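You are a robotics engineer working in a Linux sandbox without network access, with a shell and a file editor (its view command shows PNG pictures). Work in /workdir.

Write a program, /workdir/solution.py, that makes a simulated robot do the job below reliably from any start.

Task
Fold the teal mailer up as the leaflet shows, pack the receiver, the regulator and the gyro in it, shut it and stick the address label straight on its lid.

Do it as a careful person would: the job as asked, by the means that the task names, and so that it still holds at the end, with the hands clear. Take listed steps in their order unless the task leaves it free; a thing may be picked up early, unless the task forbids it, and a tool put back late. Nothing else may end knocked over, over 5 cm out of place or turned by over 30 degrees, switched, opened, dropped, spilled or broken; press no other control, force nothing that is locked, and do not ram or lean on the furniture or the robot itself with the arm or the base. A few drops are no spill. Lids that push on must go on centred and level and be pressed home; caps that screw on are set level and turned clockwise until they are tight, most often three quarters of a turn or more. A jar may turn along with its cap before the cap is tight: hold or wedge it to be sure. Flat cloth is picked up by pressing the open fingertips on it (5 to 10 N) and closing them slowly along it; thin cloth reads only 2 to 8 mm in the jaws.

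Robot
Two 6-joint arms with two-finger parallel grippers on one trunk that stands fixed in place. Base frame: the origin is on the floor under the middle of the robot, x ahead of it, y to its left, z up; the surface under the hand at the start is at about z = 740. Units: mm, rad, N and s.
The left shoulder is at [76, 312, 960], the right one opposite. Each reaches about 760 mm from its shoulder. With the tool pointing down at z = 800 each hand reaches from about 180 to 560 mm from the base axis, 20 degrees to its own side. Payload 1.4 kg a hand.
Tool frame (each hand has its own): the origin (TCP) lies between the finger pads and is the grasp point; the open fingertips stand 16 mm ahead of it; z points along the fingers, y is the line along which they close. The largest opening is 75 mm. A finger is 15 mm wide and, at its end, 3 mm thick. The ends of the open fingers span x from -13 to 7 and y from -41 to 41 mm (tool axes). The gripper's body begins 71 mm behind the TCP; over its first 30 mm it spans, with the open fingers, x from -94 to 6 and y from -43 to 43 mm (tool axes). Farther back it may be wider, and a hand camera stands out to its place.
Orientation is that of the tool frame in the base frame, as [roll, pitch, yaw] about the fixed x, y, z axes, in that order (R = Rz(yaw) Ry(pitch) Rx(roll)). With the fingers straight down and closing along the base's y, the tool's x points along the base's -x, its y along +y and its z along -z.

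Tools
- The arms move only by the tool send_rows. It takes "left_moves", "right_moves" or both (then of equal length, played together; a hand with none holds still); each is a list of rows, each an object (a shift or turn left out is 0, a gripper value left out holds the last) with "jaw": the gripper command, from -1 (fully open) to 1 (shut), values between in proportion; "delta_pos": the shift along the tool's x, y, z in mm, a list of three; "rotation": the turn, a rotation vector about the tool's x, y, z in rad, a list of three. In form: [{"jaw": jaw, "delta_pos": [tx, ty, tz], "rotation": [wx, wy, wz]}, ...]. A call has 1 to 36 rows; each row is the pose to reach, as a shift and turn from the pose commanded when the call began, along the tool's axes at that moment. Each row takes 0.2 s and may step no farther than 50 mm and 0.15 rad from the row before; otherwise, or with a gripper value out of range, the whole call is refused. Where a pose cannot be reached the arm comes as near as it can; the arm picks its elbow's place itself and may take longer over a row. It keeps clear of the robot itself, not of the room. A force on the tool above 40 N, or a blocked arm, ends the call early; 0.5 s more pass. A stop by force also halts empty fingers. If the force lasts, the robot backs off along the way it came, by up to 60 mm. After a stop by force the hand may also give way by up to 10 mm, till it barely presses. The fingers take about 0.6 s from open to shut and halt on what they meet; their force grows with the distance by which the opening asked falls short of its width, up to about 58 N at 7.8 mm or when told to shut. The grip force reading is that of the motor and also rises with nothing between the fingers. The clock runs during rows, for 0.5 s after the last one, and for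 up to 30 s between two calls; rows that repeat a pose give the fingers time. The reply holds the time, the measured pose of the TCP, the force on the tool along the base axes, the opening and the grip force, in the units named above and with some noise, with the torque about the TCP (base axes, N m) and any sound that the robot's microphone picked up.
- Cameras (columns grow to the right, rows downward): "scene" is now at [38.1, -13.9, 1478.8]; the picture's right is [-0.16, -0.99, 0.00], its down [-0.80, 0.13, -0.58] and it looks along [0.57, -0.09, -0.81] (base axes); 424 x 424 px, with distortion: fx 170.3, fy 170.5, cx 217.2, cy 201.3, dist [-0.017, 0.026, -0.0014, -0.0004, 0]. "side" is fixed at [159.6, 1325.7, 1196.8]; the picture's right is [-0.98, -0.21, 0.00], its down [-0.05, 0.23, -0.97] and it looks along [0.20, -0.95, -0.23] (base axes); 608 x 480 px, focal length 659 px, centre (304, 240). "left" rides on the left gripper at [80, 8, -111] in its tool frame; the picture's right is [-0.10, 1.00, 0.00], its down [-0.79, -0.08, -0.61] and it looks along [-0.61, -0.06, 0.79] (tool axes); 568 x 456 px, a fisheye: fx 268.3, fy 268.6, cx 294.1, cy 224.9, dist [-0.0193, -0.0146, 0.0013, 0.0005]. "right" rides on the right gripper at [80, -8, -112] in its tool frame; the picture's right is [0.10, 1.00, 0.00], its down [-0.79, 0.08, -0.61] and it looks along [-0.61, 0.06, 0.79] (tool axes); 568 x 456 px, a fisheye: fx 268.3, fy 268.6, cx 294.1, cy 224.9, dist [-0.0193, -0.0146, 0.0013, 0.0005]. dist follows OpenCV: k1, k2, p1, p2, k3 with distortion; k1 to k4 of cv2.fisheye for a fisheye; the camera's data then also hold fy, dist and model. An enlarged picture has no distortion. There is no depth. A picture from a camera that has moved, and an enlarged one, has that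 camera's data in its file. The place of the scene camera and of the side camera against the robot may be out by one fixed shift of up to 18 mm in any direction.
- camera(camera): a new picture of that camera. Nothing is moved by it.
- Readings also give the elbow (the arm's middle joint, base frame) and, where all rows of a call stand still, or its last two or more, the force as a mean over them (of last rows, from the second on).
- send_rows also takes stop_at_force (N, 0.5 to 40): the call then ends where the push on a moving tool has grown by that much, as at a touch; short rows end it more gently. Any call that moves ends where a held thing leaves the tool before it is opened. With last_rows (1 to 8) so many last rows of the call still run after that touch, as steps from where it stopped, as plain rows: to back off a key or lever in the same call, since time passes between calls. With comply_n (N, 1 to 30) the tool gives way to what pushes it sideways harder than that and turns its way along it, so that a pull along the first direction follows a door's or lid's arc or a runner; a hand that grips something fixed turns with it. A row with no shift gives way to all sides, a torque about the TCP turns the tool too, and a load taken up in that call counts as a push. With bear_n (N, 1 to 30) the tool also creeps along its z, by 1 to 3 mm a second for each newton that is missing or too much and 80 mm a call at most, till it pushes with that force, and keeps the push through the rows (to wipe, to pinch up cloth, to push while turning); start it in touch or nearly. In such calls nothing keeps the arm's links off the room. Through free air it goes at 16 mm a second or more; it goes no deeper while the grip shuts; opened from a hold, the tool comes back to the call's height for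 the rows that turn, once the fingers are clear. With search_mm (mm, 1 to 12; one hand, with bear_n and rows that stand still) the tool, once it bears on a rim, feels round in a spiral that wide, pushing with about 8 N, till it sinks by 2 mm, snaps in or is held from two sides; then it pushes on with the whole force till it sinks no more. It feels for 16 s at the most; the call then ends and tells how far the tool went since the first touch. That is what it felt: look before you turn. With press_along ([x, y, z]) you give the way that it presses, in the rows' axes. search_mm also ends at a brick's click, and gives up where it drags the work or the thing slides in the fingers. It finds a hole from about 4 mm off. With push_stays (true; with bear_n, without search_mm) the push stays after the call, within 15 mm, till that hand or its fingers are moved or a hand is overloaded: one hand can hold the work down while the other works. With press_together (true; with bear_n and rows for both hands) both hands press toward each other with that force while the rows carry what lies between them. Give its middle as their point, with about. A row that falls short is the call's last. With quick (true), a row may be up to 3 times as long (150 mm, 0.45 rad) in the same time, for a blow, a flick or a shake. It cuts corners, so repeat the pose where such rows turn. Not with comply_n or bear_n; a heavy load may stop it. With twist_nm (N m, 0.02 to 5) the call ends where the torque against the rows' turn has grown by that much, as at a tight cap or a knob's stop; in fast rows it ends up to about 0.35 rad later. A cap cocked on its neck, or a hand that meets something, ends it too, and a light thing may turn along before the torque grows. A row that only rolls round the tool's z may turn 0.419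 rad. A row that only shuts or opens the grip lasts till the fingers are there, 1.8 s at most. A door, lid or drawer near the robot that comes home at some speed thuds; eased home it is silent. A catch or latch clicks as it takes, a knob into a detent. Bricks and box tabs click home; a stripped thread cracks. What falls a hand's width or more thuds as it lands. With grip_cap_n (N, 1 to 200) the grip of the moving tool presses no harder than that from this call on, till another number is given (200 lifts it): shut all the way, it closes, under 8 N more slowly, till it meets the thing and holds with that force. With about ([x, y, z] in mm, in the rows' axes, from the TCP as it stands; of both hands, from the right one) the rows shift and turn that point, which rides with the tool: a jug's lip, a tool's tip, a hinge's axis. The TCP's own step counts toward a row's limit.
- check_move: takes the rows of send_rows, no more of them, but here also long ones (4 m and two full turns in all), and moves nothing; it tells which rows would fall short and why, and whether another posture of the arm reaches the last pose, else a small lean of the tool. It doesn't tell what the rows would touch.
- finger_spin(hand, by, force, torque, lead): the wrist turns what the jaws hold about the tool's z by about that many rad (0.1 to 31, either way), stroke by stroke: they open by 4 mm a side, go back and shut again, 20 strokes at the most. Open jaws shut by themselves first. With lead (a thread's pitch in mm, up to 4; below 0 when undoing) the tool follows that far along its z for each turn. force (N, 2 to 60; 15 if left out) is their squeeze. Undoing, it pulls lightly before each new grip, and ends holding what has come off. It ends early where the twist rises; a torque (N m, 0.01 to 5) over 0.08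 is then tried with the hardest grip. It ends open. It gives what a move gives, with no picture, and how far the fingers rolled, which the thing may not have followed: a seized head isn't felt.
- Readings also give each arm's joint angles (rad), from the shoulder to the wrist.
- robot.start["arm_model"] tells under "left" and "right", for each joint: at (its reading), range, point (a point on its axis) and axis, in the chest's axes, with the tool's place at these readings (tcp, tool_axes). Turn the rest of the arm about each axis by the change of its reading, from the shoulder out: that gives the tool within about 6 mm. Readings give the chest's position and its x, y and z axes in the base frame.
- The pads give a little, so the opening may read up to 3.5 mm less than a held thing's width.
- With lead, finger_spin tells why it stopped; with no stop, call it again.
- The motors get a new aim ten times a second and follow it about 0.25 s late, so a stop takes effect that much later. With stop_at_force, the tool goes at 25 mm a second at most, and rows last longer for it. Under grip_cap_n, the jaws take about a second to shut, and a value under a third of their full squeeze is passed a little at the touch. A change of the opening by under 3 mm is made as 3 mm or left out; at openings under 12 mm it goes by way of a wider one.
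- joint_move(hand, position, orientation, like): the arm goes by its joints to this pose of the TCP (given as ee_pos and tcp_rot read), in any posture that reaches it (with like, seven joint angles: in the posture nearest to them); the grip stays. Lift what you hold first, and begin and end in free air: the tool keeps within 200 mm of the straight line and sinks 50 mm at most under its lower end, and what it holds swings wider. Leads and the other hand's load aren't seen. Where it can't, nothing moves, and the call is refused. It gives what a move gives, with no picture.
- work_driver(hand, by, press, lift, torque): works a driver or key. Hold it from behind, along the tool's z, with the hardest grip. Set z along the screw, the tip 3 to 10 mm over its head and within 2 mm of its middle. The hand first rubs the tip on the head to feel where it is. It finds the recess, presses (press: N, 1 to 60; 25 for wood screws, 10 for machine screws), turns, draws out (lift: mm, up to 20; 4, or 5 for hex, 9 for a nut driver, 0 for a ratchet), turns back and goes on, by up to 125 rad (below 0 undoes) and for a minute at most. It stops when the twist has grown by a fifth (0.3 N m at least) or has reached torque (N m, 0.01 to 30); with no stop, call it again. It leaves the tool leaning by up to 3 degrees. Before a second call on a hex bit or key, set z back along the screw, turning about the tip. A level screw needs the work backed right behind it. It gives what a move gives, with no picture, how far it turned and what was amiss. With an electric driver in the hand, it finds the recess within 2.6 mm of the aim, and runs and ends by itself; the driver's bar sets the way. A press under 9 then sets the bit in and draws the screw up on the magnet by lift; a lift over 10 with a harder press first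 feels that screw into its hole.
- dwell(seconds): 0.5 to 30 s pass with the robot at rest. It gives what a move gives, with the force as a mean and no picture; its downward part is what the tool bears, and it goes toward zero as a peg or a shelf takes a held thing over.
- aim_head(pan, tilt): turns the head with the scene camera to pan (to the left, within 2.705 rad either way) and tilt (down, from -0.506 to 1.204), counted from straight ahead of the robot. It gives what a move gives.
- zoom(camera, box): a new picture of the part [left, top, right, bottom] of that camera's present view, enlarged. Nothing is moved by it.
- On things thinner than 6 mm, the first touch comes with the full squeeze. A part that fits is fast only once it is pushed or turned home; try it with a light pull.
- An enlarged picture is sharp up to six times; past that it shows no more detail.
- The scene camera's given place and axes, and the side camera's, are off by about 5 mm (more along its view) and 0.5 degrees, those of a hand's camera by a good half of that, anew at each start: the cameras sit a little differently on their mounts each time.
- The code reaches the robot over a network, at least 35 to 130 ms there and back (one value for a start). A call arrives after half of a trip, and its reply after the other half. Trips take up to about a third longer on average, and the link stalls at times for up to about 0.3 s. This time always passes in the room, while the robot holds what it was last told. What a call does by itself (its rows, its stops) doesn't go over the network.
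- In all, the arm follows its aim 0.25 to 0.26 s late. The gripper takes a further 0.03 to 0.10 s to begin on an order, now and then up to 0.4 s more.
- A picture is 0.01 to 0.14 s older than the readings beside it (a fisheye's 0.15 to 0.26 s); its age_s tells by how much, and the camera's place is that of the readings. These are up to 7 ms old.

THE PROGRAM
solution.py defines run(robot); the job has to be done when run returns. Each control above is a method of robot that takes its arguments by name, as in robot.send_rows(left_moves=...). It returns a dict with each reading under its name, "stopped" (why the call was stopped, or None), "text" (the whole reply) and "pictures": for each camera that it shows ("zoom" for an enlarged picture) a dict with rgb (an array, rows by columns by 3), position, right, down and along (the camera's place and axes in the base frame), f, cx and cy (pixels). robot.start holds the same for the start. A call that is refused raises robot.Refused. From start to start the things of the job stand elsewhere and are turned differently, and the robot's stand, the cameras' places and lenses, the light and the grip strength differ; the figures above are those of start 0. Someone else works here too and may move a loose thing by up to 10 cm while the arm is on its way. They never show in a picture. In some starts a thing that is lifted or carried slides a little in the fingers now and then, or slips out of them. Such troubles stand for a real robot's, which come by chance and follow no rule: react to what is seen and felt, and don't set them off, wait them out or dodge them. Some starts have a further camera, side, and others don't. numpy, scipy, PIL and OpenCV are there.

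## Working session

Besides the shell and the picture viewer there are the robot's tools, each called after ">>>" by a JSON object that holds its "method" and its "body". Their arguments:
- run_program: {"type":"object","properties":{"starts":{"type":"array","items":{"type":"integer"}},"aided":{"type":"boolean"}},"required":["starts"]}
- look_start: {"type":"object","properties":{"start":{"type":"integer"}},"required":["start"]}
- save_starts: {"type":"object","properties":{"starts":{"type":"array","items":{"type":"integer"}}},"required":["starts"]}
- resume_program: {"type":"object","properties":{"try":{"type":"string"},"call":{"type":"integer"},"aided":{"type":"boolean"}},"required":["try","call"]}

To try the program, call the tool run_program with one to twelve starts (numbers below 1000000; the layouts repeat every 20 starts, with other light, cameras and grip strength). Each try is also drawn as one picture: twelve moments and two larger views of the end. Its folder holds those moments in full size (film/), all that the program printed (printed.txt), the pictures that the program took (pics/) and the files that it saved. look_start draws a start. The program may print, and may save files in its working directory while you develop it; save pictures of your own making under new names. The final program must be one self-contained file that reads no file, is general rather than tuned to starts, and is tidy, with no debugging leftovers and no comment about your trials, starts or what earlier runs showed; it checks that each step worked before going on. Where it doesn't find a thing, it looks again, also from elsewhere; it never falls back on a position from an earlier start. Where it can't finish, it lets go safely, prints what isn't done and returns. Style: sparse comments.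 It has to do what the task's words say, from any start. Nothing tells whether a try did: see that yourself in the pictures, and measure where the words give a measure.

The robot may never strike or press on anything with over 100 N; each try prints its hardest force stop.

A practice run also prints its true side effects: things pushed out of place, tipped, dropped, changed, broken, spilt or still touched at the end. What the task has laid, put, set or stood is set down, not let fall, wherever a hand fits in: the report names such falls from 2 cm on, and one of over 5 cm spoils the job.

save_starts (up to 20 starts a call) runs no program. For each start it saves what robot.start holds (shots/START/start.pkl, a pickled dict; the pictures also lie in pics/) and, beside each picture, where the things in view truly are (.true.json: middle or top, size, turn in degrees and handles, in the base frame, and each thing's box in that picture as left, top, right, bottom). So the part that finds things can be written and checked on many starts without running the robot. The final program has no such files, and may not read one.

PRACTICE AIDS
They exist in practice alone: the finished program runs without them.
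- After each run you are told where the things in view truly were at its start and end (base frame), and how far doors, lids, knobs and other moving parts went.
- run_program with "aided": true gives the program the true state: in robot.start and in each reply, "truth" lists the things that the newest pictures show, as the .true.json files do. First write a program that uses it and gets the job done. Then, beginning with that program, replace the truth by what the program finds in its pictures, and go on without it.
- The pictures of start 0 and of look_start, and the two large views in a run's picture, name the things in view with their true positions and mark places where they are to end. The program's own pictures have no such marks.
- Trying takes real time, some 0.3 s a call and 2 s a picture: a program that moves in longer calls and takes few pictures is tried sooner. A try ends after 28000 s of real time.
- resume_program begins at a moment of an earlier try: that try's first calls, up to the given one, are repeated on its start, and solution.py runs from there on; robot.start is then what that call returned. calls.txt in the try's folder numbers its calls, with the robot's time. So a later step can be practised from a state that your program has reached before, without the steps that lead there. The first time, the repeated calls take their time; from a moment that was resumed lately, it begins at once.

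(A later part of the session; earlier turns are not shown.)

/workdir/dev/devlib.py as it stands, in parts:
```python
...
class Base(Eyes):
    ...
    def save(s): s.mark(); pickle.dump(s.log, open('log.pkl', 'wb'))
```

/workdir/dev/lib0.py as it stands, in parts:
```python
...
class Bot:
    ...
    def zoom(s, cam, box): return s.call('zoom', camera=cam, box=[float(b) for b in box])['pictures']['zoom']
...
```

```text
truly, at the start (base frame, mm): teal mailer middle [399.0, -82.0, 741.0], turned -75.0 degrees; receiver middle [596.0, 251.0, 752.0], turned -116.0 degrees; teal mailer inside top [403.0, -81.0, 743.0], turned -75.0 degrees; regulator middle [527.0, 280.0, 753.0], turned -109.0 degrees; gyro middle [665.0, 222.0, 752.0], turned -107.0 degrees; address label middle [391.0, -485.0, 815.0], turned -70.0 degrees; sunscreen middle [315.0, 485.0, 781.0], turned -100.0 degrees; teal mailer front wall middle [315.0, -105.0, 741.0], turned to 0.0 degrees (shut 90.0, open 0.0); teal mailer right front ear middle [346.0, -215.0, 741.0], turned to -0.0 degrees (shut 90.0, open 0.0); stopwatch middle [314.0, 566.0, 748.0], turned -75.0 degrees; teal mailer left front ear middle [285.0, 6.0, 741.0], turned to -0.0 degrees (shut 90.0, open 0.0); teal mailer right outer wall middle [432.0, -202.0, 741.0], turned to -0.0 degrees (shut 90.0, open 0.0); teal mailer left outer wall middle [366.0, 39.0, 741.0], turned to -0.0 degrees (shut 90.0, open 0.0); teal mailer right wall top middle [441.0, -236.0, 741.0], turned to 0.0 degrees (shut 90.0, open 0.0); field tray middle [445.0, 530.0, 755.0], turned 0.0 degrees; teal mailer back wall middle [484.0, -58.0, 741.0], turned to -0.0 degrees (shut 90.0, open 0.0)
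truly, at the end (base frame, mm): teal mailer middle [370.0, -18.0, 741.0], turned -92.0 degrees; receiver middle [365.0, -20.0, 751.0], turned 176.0 degrees; teal mailer inside top [374.0, -18.0, 743.0], turned -92.0 degrees; regulator middle [366.0, 33.0, 752.0], turned 179.0 degrees; gyro middle [357.0, -68.0, 751.0], turned 175.0 degrees; address label middle [367.0, -19.0, 804.0], turned -92.0 degrees; sunscreen middle [315.0, 485.0, 781.0], turned -100.0 degrees; stopwatch middle [314.0, 566.0, 748.0], turned -75.0 degrees; label feeder middle [436.0, -469.0, 777.0], turned -69.0 degrees; field tray middle [445.0, 530.0, 755.0], turned 0.0 degrees; teal mailer right wall top middle [368.0, -108.0, 804.0], turned to 91.8 degrees (shut 90.0, open 0.0); teal mailer right front ear middle [336.0, -107.0, 772.0], turned to 89.5 degrees (shut 90.0, open 0.0); teal mailer left wall top middle [373.0, 72.0, 804.0], turned to 92.8 degrees (shut 90.0, open 0.0); teal mailer right outer wall middle [367.0, -111.0, 773.0], turned to 89.6 degrees (shut 90.0, open 0.0); teal mailer left front ear middle [341.0, 73.0, 772.0], turned to 89.8 degrees (shut 90.0, open 0.0); teal mailer right inner wall middle [368.0, -104.0, 773.0], turned to 87.6 degrees (shut 90.0, open 0.0)
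truly, parts that move: teal mailer front wall turns from 90 (shut) to 0 (open) degrees: 0 at the start, 0 to 137.5 on the way, 89.3 at the end; teal mailer right front ear turns from 90 (shut) to 0 (open) degrees: -0 at the start, -5.3 to 170.4 on the way, 89.5 at the end; teal mailer left front ear turns from 90 (shut) to 0 (open) degrees: -0 at the start, -5.3 to 165.8 on the way, 89.8 at the end; teal mailer right outer wall turns from 90 (shut) to 0 (open) degrees: -0 at the start, -0 to 90.6 on the way, 89.6 at the end; teal mailer left outer wall turns from 90 (shut) to 0 (open) degrees: -0 at the start, -0.3 to 90.6 on the way, 89.6 at the end; teal mailer right wall top turns from 90 (shut) to 0 (open) degrees: 0 at the start, 0 to 98.9 on the way, 91.8 at the end; teal mailer back wall turns from 90 (shut) to 0 (open) degrees: -0 at the start, -0 to 149 on the way, 91.1 at the end; teal mailer right inner wall turns from 90 (shut) to 0 (open) degrees: 0 at the start, 0 to 108.7 on the way, 87.6 at the end
The mailer is folded, packed, shut and labelled.

start 286: the program ran to its end; ended at 848 s after 403 calls; force stops 0; side effects: none; picture: runs/126_start286/film.png
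truly, at the start (base frame, mm): teal mailer middle [279.0, -43.0, 741.0], turned -100.0 degrees; receiver middle [565.0, 332.0, 752.0], turned 102.0 degrees; teal mailer inside top [282.0, -44.0, 743.0], turned -100.0 degrees; regulator middle [637.0, 352.0, 753.0], turned 109.0 degrees; gyro middle [493.0, 312.0, 752.0], turned 111.0 degrees; address label middle [318.0, -404.0, 815.0], turned -58.0 degrees; teal mailer right outer wall middle [256.0, -166.0, 741.0], turned to -0.0 degrees (shut 90.0, open 0.0); sunscreen middle [265.0, 585.0, 781.0], turned -100.0 degrees; teal mailer front wall middle [192.0, -27.0, 741.0], turned to -0.0 degrees (shut 90.0, open 0.0); teal mailer right front ear middle [172.0, -140.0, 741.0], turned to -0.0 degrees (shut 90.0, open 0.0); teal mailer back wall middle [365.0, -59.0, 741.0], turned to -0.0 degrees (shut 90.0, open 0.0); teal mailer right wall top middle [250.0, -200.0, 741.0], turned to 0.0 degrees (shut 90.0, open 0.0); teal mailer right back ear middle [343.0, -172.0, 741.0], turned to 0.0 degrees (shut 90.0, open 0.0); teal mailer right inner wall middle [243.0, -234.0, 741.0], turned to 0.0 degrees (shut 90.0, open 0.0); teal mailer left outer wall middle [301.0, 80.0, 741.0], turned to -0.0 degrees (shut 90.0, open 0.0); teal mailer left front ear middle [214.0, 86.0, 741.0], turned to -0.0 degrees (shut 90.0, open 0.0)
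truly, at the end (base frame, mm): teal mailer middle [372.0, -6.0, 741.0], turned -91.0 degrees; receiver middle [368.0, -3.0, 751.0], turned 178.0 degrees; teal mailer inside top [376.0, -6.0, 743.0], turned -91.0 degrees; regulator middle [366.0, 44.0, 752.0], turned 178.0 degrees; gyro middle [374.0, -53.0, 751.0], turned 179.0 degrees; address label middle [370.0, -5.0, 804.0], turned -92.0 degrees; label feeder middle [358.0, -379.0, 777.0], turned -57.0 degrees; sunscreen middle [265.0, 585.0, 781.0], turned -100.0 degrees; stopwatch middle [264.0, 666.0, 748.0], turned -75.0 degrees; teal mailer right wall top middle [371.0, -96.0, 804.0], turned to 92.0 degrees (shut 90.0, open 0.0); teal mailer right front ear middle [339.0, -95.0, 772.0], turned to 89.5 degrees (shut 90.0, open 0.0); field tray middle [395.0, 630.0, 755.0], turned 0.0 degrees; teal mailer right outer wall middle [371.0, -99.0, 773.0], turned to 89.6 degrees (shut 90.0, open 0.0); teal mailer right inner wall middle [371.0, -92.0, 773.0], turned to 87.3 degrees (shut 90.0, open 0.0); teal mailer right lid wing middle [372.0, -84.0, 779.0], turned to 98.2 degrees (shut 90.0, open 0.0); teal mailer left wall top middle [374.0, 84.0, 804.0], turned to 92.7 degrees (shut 90.0, open 0.0)
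truly, parts that move: teal mailer right outer wall turns from 90 (shut) to 0 (open) degrees: -0 at the start, -0 to 90.6 on the way, 89.6 at the end; teal mailer front wall turns from 90 (shut) to 0 (open) degrees: -0 at the start, -0 to 136.7 on the way, 89.3 at the end; teal mailer right front ear turns from 90 (shut) to 0 (open) degrees: -0 at the start, -4.1 to 171 on the way, 89.5 at the end; teal mailer back wall turns from 90 (shut) to 0 (open) degrees: -0 at the start, -0 to 147.5 on the way, 91 at the end; teal mailer right wall top turns from 90 (shut) to 0 (open) degrees: 0 at the start, -0.2 to 98.2 on the way, 92 at the end; teal mailer right back ear turns from 90 (shut) to 0 (open) degrees: 0 at the start, -26.4 to 171.7 on the way, 89.5 at the end; teal mailer right inner wall turns from 90 (shut) to 0 (open) degrees: 0 at the start, -0.2 to 108.9 on the way, 87.3 at the end; teal mailer left outer wall turns from 90 (shut) to 0 (open) degrees: -0 at the start, -0.3 to 90.7 on the way, 89.6 at the end
The mailer is folded, packed, shut and labelled.

start 287: the program ran to its end; ended at 790 s after 382 calls; force stops 0; side effects: none; picture: runs/126_start287/film.png
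truly, at the start (base frame, mm): teal mailer middle [263.0, -44.0, 741.0], turned -102.0 degrees; receiver middle [308.0, 342.0, 752.0], turned -145.0 degrees; teal mailer inside top [267.0, -45.0, 743.0], turned -102.0 degrees; regulator middle [262.0, 402.0, 753.0], turned -138.0 degrees; gyro middle [353.0, 283.0, 752.0], turned -136.0 degrees; address label middle [251.0, -363.0, 815.0], turned -91.0 degrees; label feeder middle [299.0, -363.0, 777.0], turned -91.0 degrees; teal mailer right inner wall middle [221.0, -233.0, 741.0], turned to 0.0 degrees (shut 90.0, open 0.0); teal mailer left inner wall middle [305.0, 146.0, 741.0], turned to 0.0 degrees (shut 90.0, open 0.0); teal mailer left wall top middle [298.0, 112.0, 741.0], turned to 0.0 degrees (shut 90.0, open 0.0); teal mailer left outer wall middle [290.0, 78.0, 741.0], turned to -0.0 degrees (shut 90.0, open 0.0); teal mailer right wall top middle [229.0, -200.0, 741.0], turned to 0.0 degrees (shut 90.0, open 0.0); teal mailer left front ear middle [203.0, 87.0, 741.0], turned to -0.0 degrees (shut 90.0, open 0.0); teal mailer right back ear middle [323.0, -175.0, 741.0], turned to 0.0 degrees (shut 90.0, open 0.0); spares tray middle [308.0, 342.0, 746.0], turned -142.0 degrees; teal mailer right outer wall middle [236.0, -166.0, 741.0], turned to -0.0 degrees (shut 90.0, open 0.0)
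truly, at the end (base frame, mm): teal mailer middle [375.0, -13.0, 741.0], turned -92.0 degrees; receiver middle [371.0, -14.0, 751.0], turned 176.0 degrees; teal mailer inside top [379.0, -13.0, 743.0], turned -92.0 degrees; regulator middle [369.0, 36.0, 752.0], turned 178.0 degrees; gyro middle [365.0, -58.0, 751.0], turned 176.0 degrees; address label middle [372.0, -14.0, 804.0], turned -92.0 degrees; label feeder middle [300.0, -363.0, 777.0], turned -91.0 degrees; spares tray middle [306.0, 346.0, 746.0], turned -142.0 degrees; sunscreen middle [215.0, 585.0, 781.0], turned -100.0 degrees; field tray middle [345.0, 630.0, 755.0], turned 0.0 degrees; stopwatch middle [214.0, 666.0, 748.0], turned -75.0 degrees; teal mailer right wall top middle [372.0, -103.0, 804.0], turned to 92.2 degrees (shut 90.0, open 0.0); teal mailer right front ear middle [340.0, -102.0, 772.0], turned to 89.5 degrees (shut 90.0, open 0.0); teal mailer left wall top middle [378.0, 77.0, 804.0], turned to 92.7 degrees (shut 90.0, open 0.0); teal mailer right outer wall middle [372.0, -107.0, 773.0], turned to 89.6 degrees (shut 90.0, open 0.0); teal mailer left front ear middle [346.0, 78.0, 772.0], turned to 89.9 degrees (shut 90.0, open 0.0)
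truly, parts that move: teal mailer right inner wall turns from 90 (shut) to 0 (open) degrees: 0 at the start, -0.1 to 106.4 on the way, 87.1 at the end; teal mailer left inner wall turns from 90 (shut) to 0 (open) degrees: 0 at the start, 0 to 111.9 on the way, 86.6 at the end; teal mailer left wall top turns from 90 (shut) to 0 (open) degrees: 0 at the start, -0.3 to 97.9 on the way, 92.7 at the end; teal mailer left outer wall turns from 90 (shut) to 0 (open) degrees: -0 at the start, -0 to 90.6 on the way, 89.6 at the end; teal mailer right wall top turns from 90 (shut) to 0 (open) degrees: 0 at the start, -0.1 to 98.9 on the way, 92.2 at the end; teal mailer left front ear turns from 90 (shut) to 0 (open) degrees: -0 at the start, -4.6 to 168.6 on the way, 89.9 at the end; teal mailer right back ear turns from 90 (shut) to 0 (open) degrees: 0 at the start, -29.1 to 171.7 on the way, 89.5 at the end; teal mailer right outer wall turns from 90 (shut) to 0 (open) degrees: -0 at the start, -0 to 90.6 on the way, 89.6 at the end
The mailer is folded, packed, shut and labelled.

start 289: the program ran to its end; ended at 877 s after 432 calls; force stops 0; side effects: none; picture: runs/126_start289/film.png
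truly, at the start (base frame, mm): teal mailer middle [394.0, 142.0, 741.0], turned -101.0 degrees; receiver middle [649.0, 411.0, 752.0], turned -37.0 degrees; teal mailer inside top [398.0, 141.0, 743.0], turned -101.0 degrees; regulator middle [607.0, 350.0, 753.0], turned -30.0 degrees; gyro middle [691.0, 473.0, 752.0], turned -28.0 degrees; address label middle [433.0, -299.0, 815.0], turned -89.0 degrees; teal mailer right front ear middle [286.0, 46.0, 741.0], turned to -0.0 degrees (shut 90.0, open 0.0); teal mailer right inner wall middle [355.0, -49.0, 741.0], turned to 0.0 degrees (shut 90.0, open 0.0); teal mailer right wall top middle [362.0, -15.0, 741.0], turned to 0.0 degrees (shut 90.0, open 0.0); teal mailer right outer wall middle [369.0, 19.0, 741.0], turned to -0.0 degrees (shut 90.0, open 0.0); teal mailer left front ear middle [332.0, 272.0, 741.0], turned to -0.0 degrees (shut 90.0, open 0.0); teal mailer front wall middle [308.0, 159.0, 741.0], turned to 0.0 degrees (shut 90.0, open 0.0); teal mailer left outer wall middle [419.0, 264.0, 741.0], turned to -0.0 degrees (shut 90.0, open 0.0); teal mailer right back ear middle [456.0, 12.0, 741.0], turned to 0.0 degrees (shut 90.0, open 0.0); teal mailer left wall top middle [426.0, 298.0, 741.0], turned to 0.0 degrees (shut 90.0, open 0.0); teal mailer left inner wall middle [433.0, 332.0, 741.0], turned to 0.0 degrees (shut 90.0, open 0.0)
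truly, at the end (base frame, mm): teal mailer middle [364.0, 48.0, 741.0], turned -89.0 degrees; receiver middle [361.0, 51.0, 751.0], turned 5.0 degrees; teal mailer inside top [368.0, 48.0, 743.0], turned -89.0 degrees; regulator middle [357.0, 98.0, 752.0], turned 3.0 degrees; gyro middle [353.0, -1.0, 751.0], turned 1.0 degrees; address label middle [360.0, 45.0, 804.0], turned -90.0 degrees; label feeder middle [481.0, -299.0, 777.0], turned -89.0 degrees; teal mailer left wall top middle [363.0, 138.0, 804.0], turned to 93.0 degrees (shut 90.0, open 0.0); teal mailer left front ear middle [331.0, 137.0, 772.0], turned to 89.9 degrees (shut 90.0, open 0.0); teal mailer left outer wall middle [362.0, 141.0, 773.0], turned to 89.6 degrees (shut 90.0, open 0.0); teal mailer left inner wall middle [363.0, 134.0, 773.0], turned to 86.4 degrees (shut 90.0, open 0.0); teal mailer left lid wing middle [364.0, 126.0, 779.0], turned to 98.1 degrees (shut 90.0, open 0.0); teal mailer left back ear middle [393.0, 138.0, 771.0], turned to 89.5 degrees (shut 90.0, open 0.0); teal mailer right wall top middle [366.0, -43.0, 804.0], turned to 92.8 degrees (shut 90.0, open 0.0); teal mailer front wall middle [308.0, 46.0, 773.0], turned to 89.4 degrees (shut 90.0, open 0.0); teal mailer tuck flap middle [311.0, 46.0, 772.0], turned to 88.2 degrees (shut 90.0, open 0.0)
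truly, parts that move: teal mailer right front ear turns from 90 (shut) to 0 (open) degrees: -0 at the start, -4 to 170 on the way, 89.5 at the end; teal mailer right inner wall turns from 90 (shut) to 0 (open) degrees: 0 at the start, 0 to 106.5 on the way, 86.6 at the end; teal mailer right wall top turns from 90 (shut) to 0 (open) degrees: 0 at the start, 0 to 98.1 on the way, 92.8 at the end; teal mailer right outer wall turns from 90 (shut) to 0 (open) degrees: -0 at the start, -0 to 90.6 on the way, 89.6 at the end; teal mailer left front ear turns from 90 (shut) to 0 (open) degrees: -0 at the start, -4 to 170.4 on the way, 89.9 at the end; teal mailer front wall turns from 90 (shut) to 0 (open) degrees: 0 at the start, 0 to 136.7 on the way, 89.4 at the end; teal mailer left outer wall turns from 90 (shut) to 0 (open) degrees: -0 at the start, -0.1 to 90.7 on the way, 89.6 at the end; teal mailer right back ear turns from 90 (shut) to 0 (open) degrees: 0 at the start, -26.7 to 170.4 on the way, 89.5 at the end
The mailer is folded, packed, shut and labelled.

start 290: the program ran to its end; ended at 791 s after 374 calls; force stops 0; side effects: none; picture: runs/126_start290/film.png
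truly, at the start (base frame, mm): teal mailer middle [356.0, -23.0, 741.0], turned -76.0 degrees; receiver middle [542.0, 322.0, 752.0], turned -159.0 degrees; teal mailer inside top [360.0, -22.0, 743.0], turned -76.0 degrees; regulator middle [512.0, 390.0, 753.0], turned -152.0 degrees; gyro middle [572.0, 253.0, 752.0], turned -150.0 degrees; address label middle [371.0, -451.0, 815.0], turned -122.0 degrees; sunscreen middle [315.0, 535.0, 781.0], turned -100.0 degrees; teal mailer front wall middle [271.0, -45.0, 741.0], turned to 0.0 degrees (shut 90.0, open 0.0); teal mailer right front ear middle [300.0, -156.0, 741.0], turned to -0.0 degrees (shut 90.0, open 0.0); stopwatch middle [314.0, 616.0, 748.0], turned -75.0 degrees; teal mailer left front ear middle [244.0, 67.0, 741.0], turned to -0.0 degrees (shut 90.0, open 0.0); teal mailer right outer wall middle [386.0, -145.0, 741.0], turned to -0.0 degrees (shut 90.0, open 0.0); teal mailer right wall top middle [394.0, -179.0, 741.0], turned to 0.0 degrees (shut 90.0, open 0.0); teal mailer left outer wall middle [326.0, 98.0, 741.0], turned to -0.0 degrees (shut 90.0, open 0.0); teal mailer back wall middle [441.0, -2.0, 741.0], turned to -0.0 degrees (shut 90.0, open 0.0); teal mailer right inner wall middle [403.0, -212.0, 741.0], turned to 0.0 degrees (shut 90.0, open 0.0)
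truly, at the end (base frame, mm): teal mailer middle [380.0, -9.0, 741.0], turned -87.0 degrees; receiver middle [373.0, -9.0, 751.0], turned -177.0 degrees; teal mailer inside top [384.0, -9.0, 743.0], turned -87.0 degrees; regulator middle [370.0, 43.0, 752.0], turned -177.0 degrees; gyro middle [371.0, -58.0, 751.0], turned 180.0 degrees; address label middle [378.0, -10.0, 804.0], turned -89.0 degrees; sunscreen middle [315.0, 535.0, 781.0], turned -100.0 degrees; label feeder middle [412.0, -477.0, 777.0], turned -122.0 degrees; stopwatch middle [314.0, 616.0, 748.0], turned -75.0 degrees; field tray middle [445.0, 580.0, 755.0], turned 0.0 degrees; teal mailer right wall top middle [384.0, -99.0, 804.0], turned to 91.7 degrees (shut 90.0, open 0.0); teal mailer right front ear middle [352.0, -100.0, 772.0], turned to 89.5 degrees (shut 90.0, open 0.0); teal mailer left wall top middle [375.0, 81.0, 804.0], turned to 92.9 degrees (shut 90.0, open 0.0); teal mailer right outer wall middle [384.0, -102.0, 773.0], turned to 89.6 degrees (shut 90.0, open 0.0); teal mailer left front ear middle [343.0, 79.0, 772.0], turned to 90.0 degrees (shut 90.0, open 0.0); spares tray middle [543.0, 320.0, 746.0], turned -157.0 degrees
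truly, parts that move: teal mailer front wall turns from 90 (shut) to 0 (open) degrees: 0 at the start, 0 to 136.8 on the way, 89.4 at the end; teal mailer right front ear turns from 90 (shut) to 0 (open) degrees: -0 at the start, -4.2 to 171.1 on the way, 89.5 at the end; teal mailer left front ear turns from 90 (shut) to 0 (open) degrees: -0 at the start, -4.2 to 169.7 on the way, 90 at the end; teal mailer right outer wall turns from 90 (shut) to 0 (open) degrees: -0 at the start, -0 to 90.6 on the way, 89.6 at the end; teal mailer right wall top turns from 90 (shut) to 0 (open) degrees: 0 at the start, 0 to 98.1 on the way, 91.7 at the end; teal mailer left outer wall turns from 90 (shut) to 0 (open) degrees: -0 at the start, -0.2 to 90.6 on the way, 89.6 at the end; teal mailer back wall turns from 90 (shut) to 0 (open) degrees: -0 at the start, -0 to 147.9 on the way, 91 at the end; teal mailer right inner wall turns from 90 (shut) to 0 (open) degrees: 0 at the start, -0.1 to 108.8 on the way, 87.6 at the end
The mailer is folded, packed, shut and labelled.

start 292: the program ran to its end; ended at 939 s after 530 calls; force stops 0; side effects: none; picture: runs/126_start292/film.png
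truly, at the start (base frame, mm): teal mailer middle [411.0, -11.0, 741.0], turned -71.0 degrees; receiver middle [618.0, 360.0, 752.0], turned -156.0 degrees; teal mailer inside top [415.0, -10.0, 743.0], turned -71.0 degrees; regulator middle [584.0, 427.0, 753.0], turned -149.0 degrees; gyro middle [652.0, 294.0, 752.0], turned -147.0 degrees; address label middle [442.0, -373.0, 815.0], turned -59.0 degrees; sunscreen middle [365.0, 585.0, 781.0], turned -100.0 degrees; teal mailer front wall middle [328.0, -39.0, 741.0], turned to 0.0 degrees (shut 90.0, open 0.0); teal mailer right front ear middle [365.0, -147.0, 741.0], turned to -0.0 degrees (shut 90.0, open 0.0); stopwatch middle [364.0, 666.0, 748.0], turned -75.0 degrees; teal mailer right outer wall middle [451.0, -129.0, 741.0], turned to -0.0 degrees (shut 90.0, open 0.0); teal mailer left front ear middle [292.0, 71.0, 741.0], turned to -0.0 degrees (shut 90.0, open 0.0); teal mailer right wall top middle [462.0, -163.0, 741.0], turned to 0.0 degrees (shut 90.0, open 0.0); teal mailer right inner wall middle [473.0, -195.0, 741.0], turned to 0.0 degrees (shut 90.0, open 0.0); teal mailer left outer wall middle [371.0, 108.0, 741.0], turned to -0.0 degrees (shut 90.0, open 0.0); teal mailer back wall middle [494.0, 17.0, 741.0], turned to -0.0 degrees (shut 90.0, open 0.0)
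truly, at the end (base frame, mm): teal mailer middle [362.0, -6.0, 741.0], turned -91.0 degrees; receiver middle [358.0, -2.0, 751.0], turned 177.0 degrees; teal mailer inside top [366.0, -6.0, 743.0], turned -91.0 degrees; regulator middle [355.0, 46.0, 752.0], turned 179.0 degrees; gyro middle [352.0, -51.0, 751.0], turned 177.0 degrees; address label middle [476.0, -455.0, 741.0], turned 6.0 degrees; teal mailer right wall top middle [361.0, -96.0, 804.0], turned to 92.1 degrees (shut 90.0, open 0.0); teal mailer left wall top middle [363.0, 85.0, 804.0], turned to 92.7 degrees (shut 90.0, open 0.0); teal mailer right outer wall middle [361.0, -99.0, 773.0], turned to 89.6 degrees (shut 90.0, open 0.0); teal mailer right front ear middle [329.0, -95.0, 772.0], turned to 89.5 degrees (shut 90.0, open 0.0); teal mailer right lid wing middle [362.0, -87.0, 779.0], turned to 92.6 degrees (shut 90.0, open 0.0); teal mailer right inner wall middle [361.0, -92.0, 773.0], turned to 87.2 degrees (shut 90.0, open 0.0); teal mailer right back ear middle [392.0, -96.0, 771.0], turned to 89.5 degrees (shut 90.0, open 0.0); teal mailer left outer wall middle [363.0, 88.0, 773.0], turned to 89.6 degrees (shut 90.0, open 0.0); teal mailer left front ear middle [331.0, 85.0, 772.0], turned to 89.8 degrees (shut 90.0, open 0.0); teal mailer left lid wing middle [364.0, 75.0, 779.0], turned to 92.8 degrees (shut 90.0, open 0.0)
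truly, parts that move: teal mailer front wall turns from 90 (shut) to 0 (open) degrees: 0 at the start, 0 to 136.9 on the way, 89.2 at the end; teal mailer right front ear turns from 90 (shut) to 0 (open) degrees: -0 at the start, -4.2 to 170.4 on the way, 89.5 at the end; teal mailer right outer wall turns from 90 (shut) to 0 (open) degrees: -0 at the start, -0 to 90.6 on the way, 89.6 at the end; teal mailer left front ear turns from 90 (shut) to 0 (open) degrees: -0 at the start, -4.2 to 171 on the way, 89.8 at the end; teal mailer right wall top turns from 90 (shut) to 0 (open) degrees: 0 at the start, 0 to 99 on the way, 92.1 at the end; teal mailer right inner wall turns from 90 (shut) to 0 (open) degrees: 0 at the start, -0.1 to 108.3 on the way, 87.2 at the end; teal mailer left outer wall turns from 90 (shut) to 0 (open) degrees: -0 at the start, -0.1 to 90.7 on the way, 89.6 at the end; teal mailer back wall turns from 90 (shut) to 0 (open) degrees: -0 at the start, -0 to 148.9 on the way, 91.2 at the end
Trying again: the label is not on the lid.
Trying again: the label is not in sight.
Trying again: the label is not in sight.
Trying again: the label is not in sight.
Trying again: the label is not in sight.
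Stopped: the label is not in sight. Not done: the label

start 296: the program ran to its end; ended at 845 s after 398 calls; force stops 0; side effects: none; picture: runs/126_start296/film.png
truly, at the start (base frame, mm): teal mailer middle [277.0, -100.0, 741.0], turned -113.0 degrees; receiver middle [254.0, 297.0, 752.0], turned 0.0 degrees; teal mailer inside top [280.0, -101.0, 743.0], turned -113.0 degrees; regulator middle [258.0, 222.0, 753.0], turned 7.0 degrees; gyro middle [250.0, 372.0, 752.0], turned 9.0 degrees; address label middle [306.0, -448.0, 815.0], turned -115.0 degrees; teal mailer back wall middle [358.0, -135.0, 741.0], turned to -0.0 degrees (shut 90.0, open 0.0); teal mailer left inner wall middle [354.0, 78.0, 741.0], turned to 0.0 degrees (shut 90.0, open 0.0); teal mailer right back ear middle [311.0, -240.0, 741.0], turned to 0.0 degrees (shut 90.0, open 0.0); teal mailer right outer wall middle [227.0, -215.0, 741.0], turned to -0.0 degrees (shut 90.0, open 0.0); teal mailer left wall top middle [340.0, 47.0, 741.0], turned to 0.0 degrees (shut 90.0, open 0.0); teal mailer front wall middle [196.0, -65.0, 741.0], turned to 0.0 degrees (shut 90.0, open 0.0); teal mailer lid middle [437.0, -169.0, 741.0], turned to -0.0 degrees (shut 90.0, open 0.0); teal mailer left back ear middle [402.0, -29.0, 741.0], turned to 0.0 degrees (shut 90.0, open 0.0); teal mailer left front ear middle [243.0, 40.0, 741.0], turned to -0.0 degrees (shut 90.0, open 0.0); teal mailer left outer wall middle [326.0, 15.0, 741.0], turned to -0.0 degrees (shut 90.0, open 0.0)
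truly, at the end (base frame, mm): teal mailer middle [370.0, -13.0, 741.0], turned -92.0 degrees; receiver middle [369.0, -11.0, 751.0], turned -3.0 degrees; teal mailer inside top [374.0, -14.0, 743.0], turned -92.0 degrees; regulator middle [360.0, 39.0, 752.0], turned -3.0 degrees; gyro middle [360.0, -62.0, 751.0], turned -2.0 degrees; address label middle [368.0, -15.0, 804.0], turned -92.0 degrees; label feeder middle [350.0, -468.0, 777.0], turned -115.0 degrees; sunscreen middle [215.0, 535.0, 781.0], turned -100.0 degrees; spares tray middle [254.0, 296.0, 746.0], turned 3.0 degrees; field tray middle [345.0, 580.0, 755.0], turned 0.0 degrees; stopwatch middle [214.0, 616.0, 748.0], turned -75.0 degrees; teal mailer right wall top middle [367.0, -104.0, 804.0], turned to 92.2 degrees (shut 90.0, open 0.0); teal mailer right front ear middle [335.0, -102.0, 772.0], turned to 89.5 degrees (shut 90.0, open 0.0); teal mailer left wall top middle [373.0, 77.0, 804.0], turned to 92.9 degrees (shut 90.0, open 0.0); teal mailer right outer wall middle [367.0, -107.0, 773.0], turned to 89.6 degrees (shut 90.0, open 0.0); teal mailer left front ear middle [342.0, 78.0, 772.0], turned to 89.8 degrees (shut 90.0, open 0.0)
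truly, parts that move: teal mailer back wall turns from 90 (shut) to 0 (open) degrees: -0 at the start, -0 to 148.6 on the way, 91.1 at the end; teal mailer left inner wall turns from 90 (shut) to 0 (open) degrees: 0 at the start, 0 to 105.9 on the way, 86.4 at the end; teal mailer right back ear turns from 90 (shut) to 0 (open) degrees: 0 at the start, -28.7 to 171.3 on the way, 89.5 at the end; teal mailer right outer wall turns from 90 (shut) to 0 (open) degrees: -0 at the start, -0 to 90.6 on the way, 89.6 at the end; teal mailer left wall top turns from 90 (shut) to 0 (open) degrees: 0 at the start, -0.3 to 98 on the way, 92.9 at the end; teal mailer front wall turns from 90 (shut) to 0 (open) degrees: 0 at the start, 0 to 136.8 on the way, 89.3 at the end; teal mailer lid turns from 90 (shut) to 0 (open) degrees: -0 at the start, -11.9 to 91.3 on the way, 91.3 at the end; teal mailer left back ear turns from 90 (shut) to 0 (open) degrees: 0 at the start, -12.2 to 150.9 on the way, 89.5 at the end
The mailer is folded, packed, shut and labelled.

start 297: the program ran to its end; ended at 1104 s after 494 calls; force stops 0; side effects: none; picture: runs/126_start297/film.png
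truly, at the start (base frame, mm): teal mailer middle [348.0, -40.0, 741.0], turned -73.0 degrees; receiver middle [559.0, 240.0, 752.0], turned -84.0 degrees; teal mailer inside top [351.0, -39.0, 743.0], turned -73.0 degrees; regulator middle [485.0, 229.0, 753.0], turned -77.0 degrees; gyro middle [633.0, 252.0, 752.0], turned -75.0 degrees; address label middle [351.0, -458.0, 815.0], turned -88.0 degrees; teal mailer front wall middle [264.0, -65.0, 741.0], turned to 0.0 degrees (shut 90.0, open 0.0); sunscreen middle [315.0, 535.0, 781.0], turned -100.0 degrees; teal mailer right front ear middle [298.0, -175.0, 741.0], turned to -0.0 degrees (shut 90.0, open 0.0); teal mailer right outer wall middle [384.0, -160.0, 741.0], turned to -0.0 degrees (shut 90.0, open 0.0); teal mailer right wall top middle [394.0, -193.0, 741.0], turned to 0.0 degrees (shut 90.0, open 0.0); teal mailer back wall middle [432.0, -14.0, 741.0], turned to -0.0 degrees (shut 90.0, open 0.0); teal mailer right inner wall middle [404.0, -226.0, 741.0], turned to 0.0 degrees (shut 90.0, open 0.0); teal mailer right back ear middle [464.0, -125.0, 741.0], turned to 0.0 degrees (shut 90.0, open 0.0); teal mailer left front ear middle [231.0, 45.0, 741.0], turned to -0.0 degrees (shut 90.0, open 0.0); teal mailer left outer wall middle [311.0, 80.0, 741.0], turned to -0.0 degrees (shut 90.0, open 0.0)
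truly, at the end (base frame, mm): teal mailer middle [359.0, -6.0, 741.0], turned -91.0 degrees; receiver middle [353.0, -5.0, 751.0], turned -5.0 degrees; teal mailer inside top [363.0, -6.0, 743.0], turned -91.0 degrees; regulator middle [349.0, 43.0, 752.0], turned -2.0 degrees; gyro middle [359.0, -54.0, 751.0], turned -5.0 degrees; address label middle [358.0, -1.0, 804.0], turned -97.0 degrees; teal mailer right wall top middle [358.0, -96.0, 804.0], turned to 92.6 degrees (shut 90.0, open 0.0); teal mailer left wall top middle [360.0, 85.0, 804.0], turned to 92.9 degrees (shut 90.0, open 0.0); teal mailer right outer wall middle [358.0, -99.0, 773.0], turned to 89.6 degrees (shut 90.0, open 0.0); teal mailer right front ear middle [327.0, -95.0, 772.0], turned to 89.5 degrees (shut 90.0, open 0.0); teal mailer right inner wall middle [358.0, -92.0, 773.0], turned to 86.7 degrees (shut 90.0, open 0.0); teal mailer right lid wing middle [360.0, -84.0, 779.0], turned to 98.0 degrees (shut 90.0, open 0.0); teal mailer right back ear middle [389.0, -96.0, 771.0], turned to 89.5 degrees (shut 90.0, open 0.0); teal mailer left outer wall middle [360.0, 88.0, 773.0], turned to 89.6 degrees (shut 90.0, open 0.0); teal mailer left front ear middle [329.0, 85.0, 772.0], turned to 89.8 degrees (shut 90.0, open 0.0); teal mailer left inner wall middle [360.0, 81.0, 773.0], turned to 86.5 degrees (shut 90.0, open 0.0)
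truly, parts that move: teal mailer front wall turns from 90 (shut) to 0 (open) degrees: 0 at the start, 0 to 136.8 on the way, 89.4 at the end; teal mailer right front ear turns from 90 (shut) to 0 (open) degrees: -0 at the start, -4.1 to 170.8 on the way, 89.5 at the end; teal mailer right outer wall turns from 90 (shut) to 0 (open) degrees: -0 at the start, -0 to 90.6 on the way, 89.6 at the end; teal mailer right wall top turns from 90 (shut) to 0 (open) degrees: 0 at the start, -0.1 to 98.1 on the way, 92.6 at the end; teal mailer back wall turns from 90 (shut) to 0 (open) degrees: -0 at the start, -0.1 to 148.5 on the way, 91 at the end; teal mailer right inner wall turns from 90 (shut) to 0 (open) degrees: 0 at the start, -0.1 to 107.3 on the way, 86.7 at the end; teal mailer right back ear turns from 90 (shut) to 0 (open) degrees: 0 at the start, -28.1 to 171.8 on the way, 89.5 at the end; teal mailer left front ear turns from 90 (shut) to 0 (open) degrees: -0 at the start, -4.1 to 170.3 on the way, 89.8 at the end
Trying again: the label is not straight.
Trying again: the label is not straight.
Trying again: the label is not straight.
Trying again: the label is not straight.
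Trying again: the label is not straight.
Stopped: the label is not straight. Not done: the label

start 299: the program ran to its end; ended at 814 s after 382 calls; force stops 0; side effects: none; picture: runs/126_start299/film.png
truly, at the start (base frame, mm): teal mailer middle [281.0, 49.0, 741.0], turned -76.0 degrees; receiver middle [439.0, 394.0, 752.0], turned 28.0 degrees; teal mailer inside top [285.0, 50.0, 743.0], turned -76.0 degrees; regulator middle [477.0, 329.0, 753.0], turned 35.0 degrees; gyro middle [400.0, 458.0, 752.0], turned 37.0 degrees; address label middle [305.0, -338.0, 815.0], turned -80.0 degrees; teal mailer front wall middle [196.0, 28.0, 741.0], turned to 0.0 degrees (shut 90.0, open 0.0); teal mailer right outer wall middle [311.0, -73.0, 741.0], turned to -0.0 degrees (shut 90.0, open 0.0); teal mailer right front ear middle [224.0, -83.0, 741.0], turned to -0.0 degrees (shut 90.0, open 0.0); teal mailer right wall top middle [319.0, -106.0, 741.0], turned to 0.0 degrees (shut 90.0, open 0.0); teal mailer back wall middle [367.0, 70.0, 741.0], turned to -0.0 degrees (shut 90.0, open 0.0); teal mailer right back ear middle [393.0, -42.0, 741.0], turned to 0.0 degrees (shut 90.0, open 0.0); teal mailer right inner wall middle [327.0, -140.0, 741.0], turned to 0.0 degrees (shut 90.0, open 0.0); teal mailer left outer wall middle [252.0, 170.0, 741.0], turned to -0.0 degrees (shut 90.0, open 0.0); teal mailer left front ear middle [170.0, 140.0, 741.0], turned to -0.0 degrees (shut 90.0, open 0.0); teal mailer left back ear middle [338.0, 181.0, 741.0], turned to 0.0 degrees (shut 90.0, open 0.0)
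truly, at the end (base frame, mm): teal mailer middle [375.0, 27.0, 741.0], turned -91.0 degrees; receiver middle [368.0, 28.0, 751.0], turned -2.0 degrees; teal mailer inside top [379.0, 27.0, 743.0], turned -91.0 degrees; regulator middle [369.0, 74.0, 752.0], turned -2.0 degrees; gyro middle [366.0, -22.0, 751.0], turned -3.0 degrees; address label middle [371.0, 23.0, 804.0], turned -92.0 degrees; label feeder middle [353.0, -330.0, 777.0], turned -80.0 degrees; spares tray middle [439.0, 395.0, 746.0], turned 31.0 degrees; sunscreen middle [215.0, 635.0, 781.0], turned -100.0 degrees; teal mailer left wall top middle [376.0, 117.0, 804.0], turned to 92.7 degrees (shut 90.0, open 0.0); teal mailer left front ear middle [344.0, 117.0, 772.0], turned to 89.8 degrees (shut 90.0, open 0.0); teal mailer left outer wall middle [376.0, 120.0, 773.0], turned to 89.6 degrees (shut 90.0, open 0.0); teal mailer left inner wall middle [376.0, 113.0, 773.0], turned to 86.6 degrees (shut 90.0, open 0.0); teal mailer left lid wing middle [377.0, 106.0, 779.0], turned to 97.1 degrees (shut 90.0, open 0.0); field tray middle [345.0, 680.0, 755.0], turned 0.0 degrees; teal mailer left back ear middle [407.0, 116.0, 771.0], turned to 89.5 degrees (shut 90.0, open 0.0)
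truly, parts that move: teal mailer front wall turns from 90 (shut) to 0 (open) degrees: 0 at the start, 0 to 136.6 on the way, 89.3 at the end; teal mailer right outer wall turns from 90 (shut) to 0 (open) degrees: -0 at the start, -0 to 90.6 on the way, 89.6 at the end; teal mailer right front ear turns from 90 (shut) to 0 (open) degrees: -0 at the start, -3.8 to 166.4 on the way, 89.5 at the end; teal mailer right wall top turns from 90 (shut) to 0 (open) degrees: 0 at the start, -0.1 to 98 on the way, 92.9 at the end; teal mailer back wall turns from 90 (shut) to 0 (open) degrees: -0 at the start, -0.1 to 148.6 on the way, 91.1 at the end; teal mailer right back ear turns from 90 (shut) to 0 (open) degrees: 0 at the start, -28.6 to 172 on the way, 89.5 at the end; teal mailer right inner wall turns from 90 (shut) to 0 (open) degrees: 0 at the start, -0.1 to 105.2 on the way, 86.4 at the end; teal mailer left outer wall turns from 90 (shut) to 0 (open) degrees: -0 at the start, -0.1 to 90.7 on the way, 89.6 at the end
The mailer is folded, packed, shut and labelled.
```

```bash
cd /workdir; for r in runs/126_*; do echo $r $(wc -l < $r/calls.txt) "$(cat $r/printed.txt | tr '\n' '|')"; done
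```

```text
runs/126_start281 380 The mailer is folded, packed, shut and labelled.|
runs/126_start283 378 The mailer is folded, packed, shut and labelled.|
runs/126_start284 384 The mailer is folded, packed, shut and labelled.|
runs/126_start285 387 The mailer is folded, packed, shut and labelled.|
runs/126_start286 403 The mailer is folded, packed, shut and labelled.|
runs/126_start287 382 The mailer is folded, packed, shut and labelled.|
runs/126_start289 432 The mailer is folded, packed, shut and labelled.|
runs/126_start290 374 The mailer is folded, packed, shut and labelled.|
runs/126_start292 530 Trying again: the label is not on the lid.|Trying again: the label is not in sight.|Trying again: the label is not in sight.|Trying again: the label is not in sight.|Trying again: the label is not in sight.|Stopped: the label is not in sight. Not done: the label|
runs/126_start296 398 The mailer is folded, packed, shut and labelled.|
runs/126_start297 494 Trying again: the label is not straight.|Trying again: the label is not straight.|Trying again: the label is not straight.|Trying again: the label is not straight.|Trying again: the label is not straight.|Stopped: the label is not straight. Not done: the label|
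runs/126_start299 382 The mailer is folded, packed, shut and labelled.|
```

```bash
cd /workdir; for s in 292 297; do ls runs/126_start$s/pics/*.png | tail -42 | xargs -n1 basename | tr '\n' ' '; echo; done; python3 - <<'E'
from PIL import Image, ImageDraw
import glob
fs=[sorted(glob.glob(r+'/pics/*zoom.png'))[-1] for r in sorted(glob.glob('/workdir/runs/126_*'))+sorted(glob.glob('/workdir/runs/124_*'))]
o=Image.new('RGB',(8*200,3*200))
for i,f in enumerate(fs):
    m=Image.open(f).convert('RGB').resize((200,200),Image.LANCZOS); ImageDraw.Draw(m).text((3,3),f.split('/')[3],fill=(255,0,0)); o.paste(m,((i%8)*200,(i//8)*200))
o.save('/workdir/pics/b.png')
E
sed -n '/def find_label/,/def plan/p' solution.py | head -170; grep -n "def .*label\|def hanging" solution.py
```

```text
479_zoom.png 480_zoom.png 481_zoom.png 482_zoom.png 483_zoom.png 486_right.png 487_left.png 490_right.png 491_left.png 503_zoom.png 505_zoom.png 506_zoom.png 507_zoom.png 508_zoom.png 509_zoom.png 510_zoom.png 513_right.png 514_left.png 517_right.png 518_left.png 531_zoom.png 533_zoom.png 534_zoom.png 535_zoom.png 536_zoom.png 537_zoom.png 538_zoom.png 541_right.png 542_left.png 545_right.png 546_left.png 558_zoom.png 560_zoom.png 561_zoom.png 562_zoom.png 563_zoom.png 564_zoom.png 565_zoom.png 568_right.png 569_left.png 572_right.png 573_left.png 
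329_zoom.png 345_zoom.png 349_zoom.png 376_zoom.png 381_right.png 383_zoom.png 401_right.png 402_zoom.png 406_zoom.png 407_zoom.png 408_zoom.png 412_right.png 422_zoom.png 424_zoom.png 428_zoom.png 443_zoom.png 444_zoom.png 452_zoom.png 454_zoom.png 455_zoom.png 463_zoom.png 464_zoom.png 472_zoom.png 475_zoom.png 476_zoom.png 483_zoom.png 484_zoom.png 492_zoom.png 495_zoom.png 496_zoom.png 503_zoom.png 504_zoom.png 513_zoom.png 515_zoom.png 516_zoom.png 523_zoom.png 524_zoom.png 532_zoom.png 535_zoom.png 536_zoom.png 543_zoom.png 544_zoom.png 
598:def on_label(heading, dip, twist, lift=0):
606:def hanging(dip, twist, give):
615:def to_label(heading, dip, twist):
1517:    def label_grasp(self, p, L):
1539:    def take_label(self):
1569:    def label_error(self, s, tilt, height):
1580:    def lay_label(self, s, heading, tilt, feeder, skew):
1610:    def label_on_lid(self):
1616:    def stick_label(self):
```

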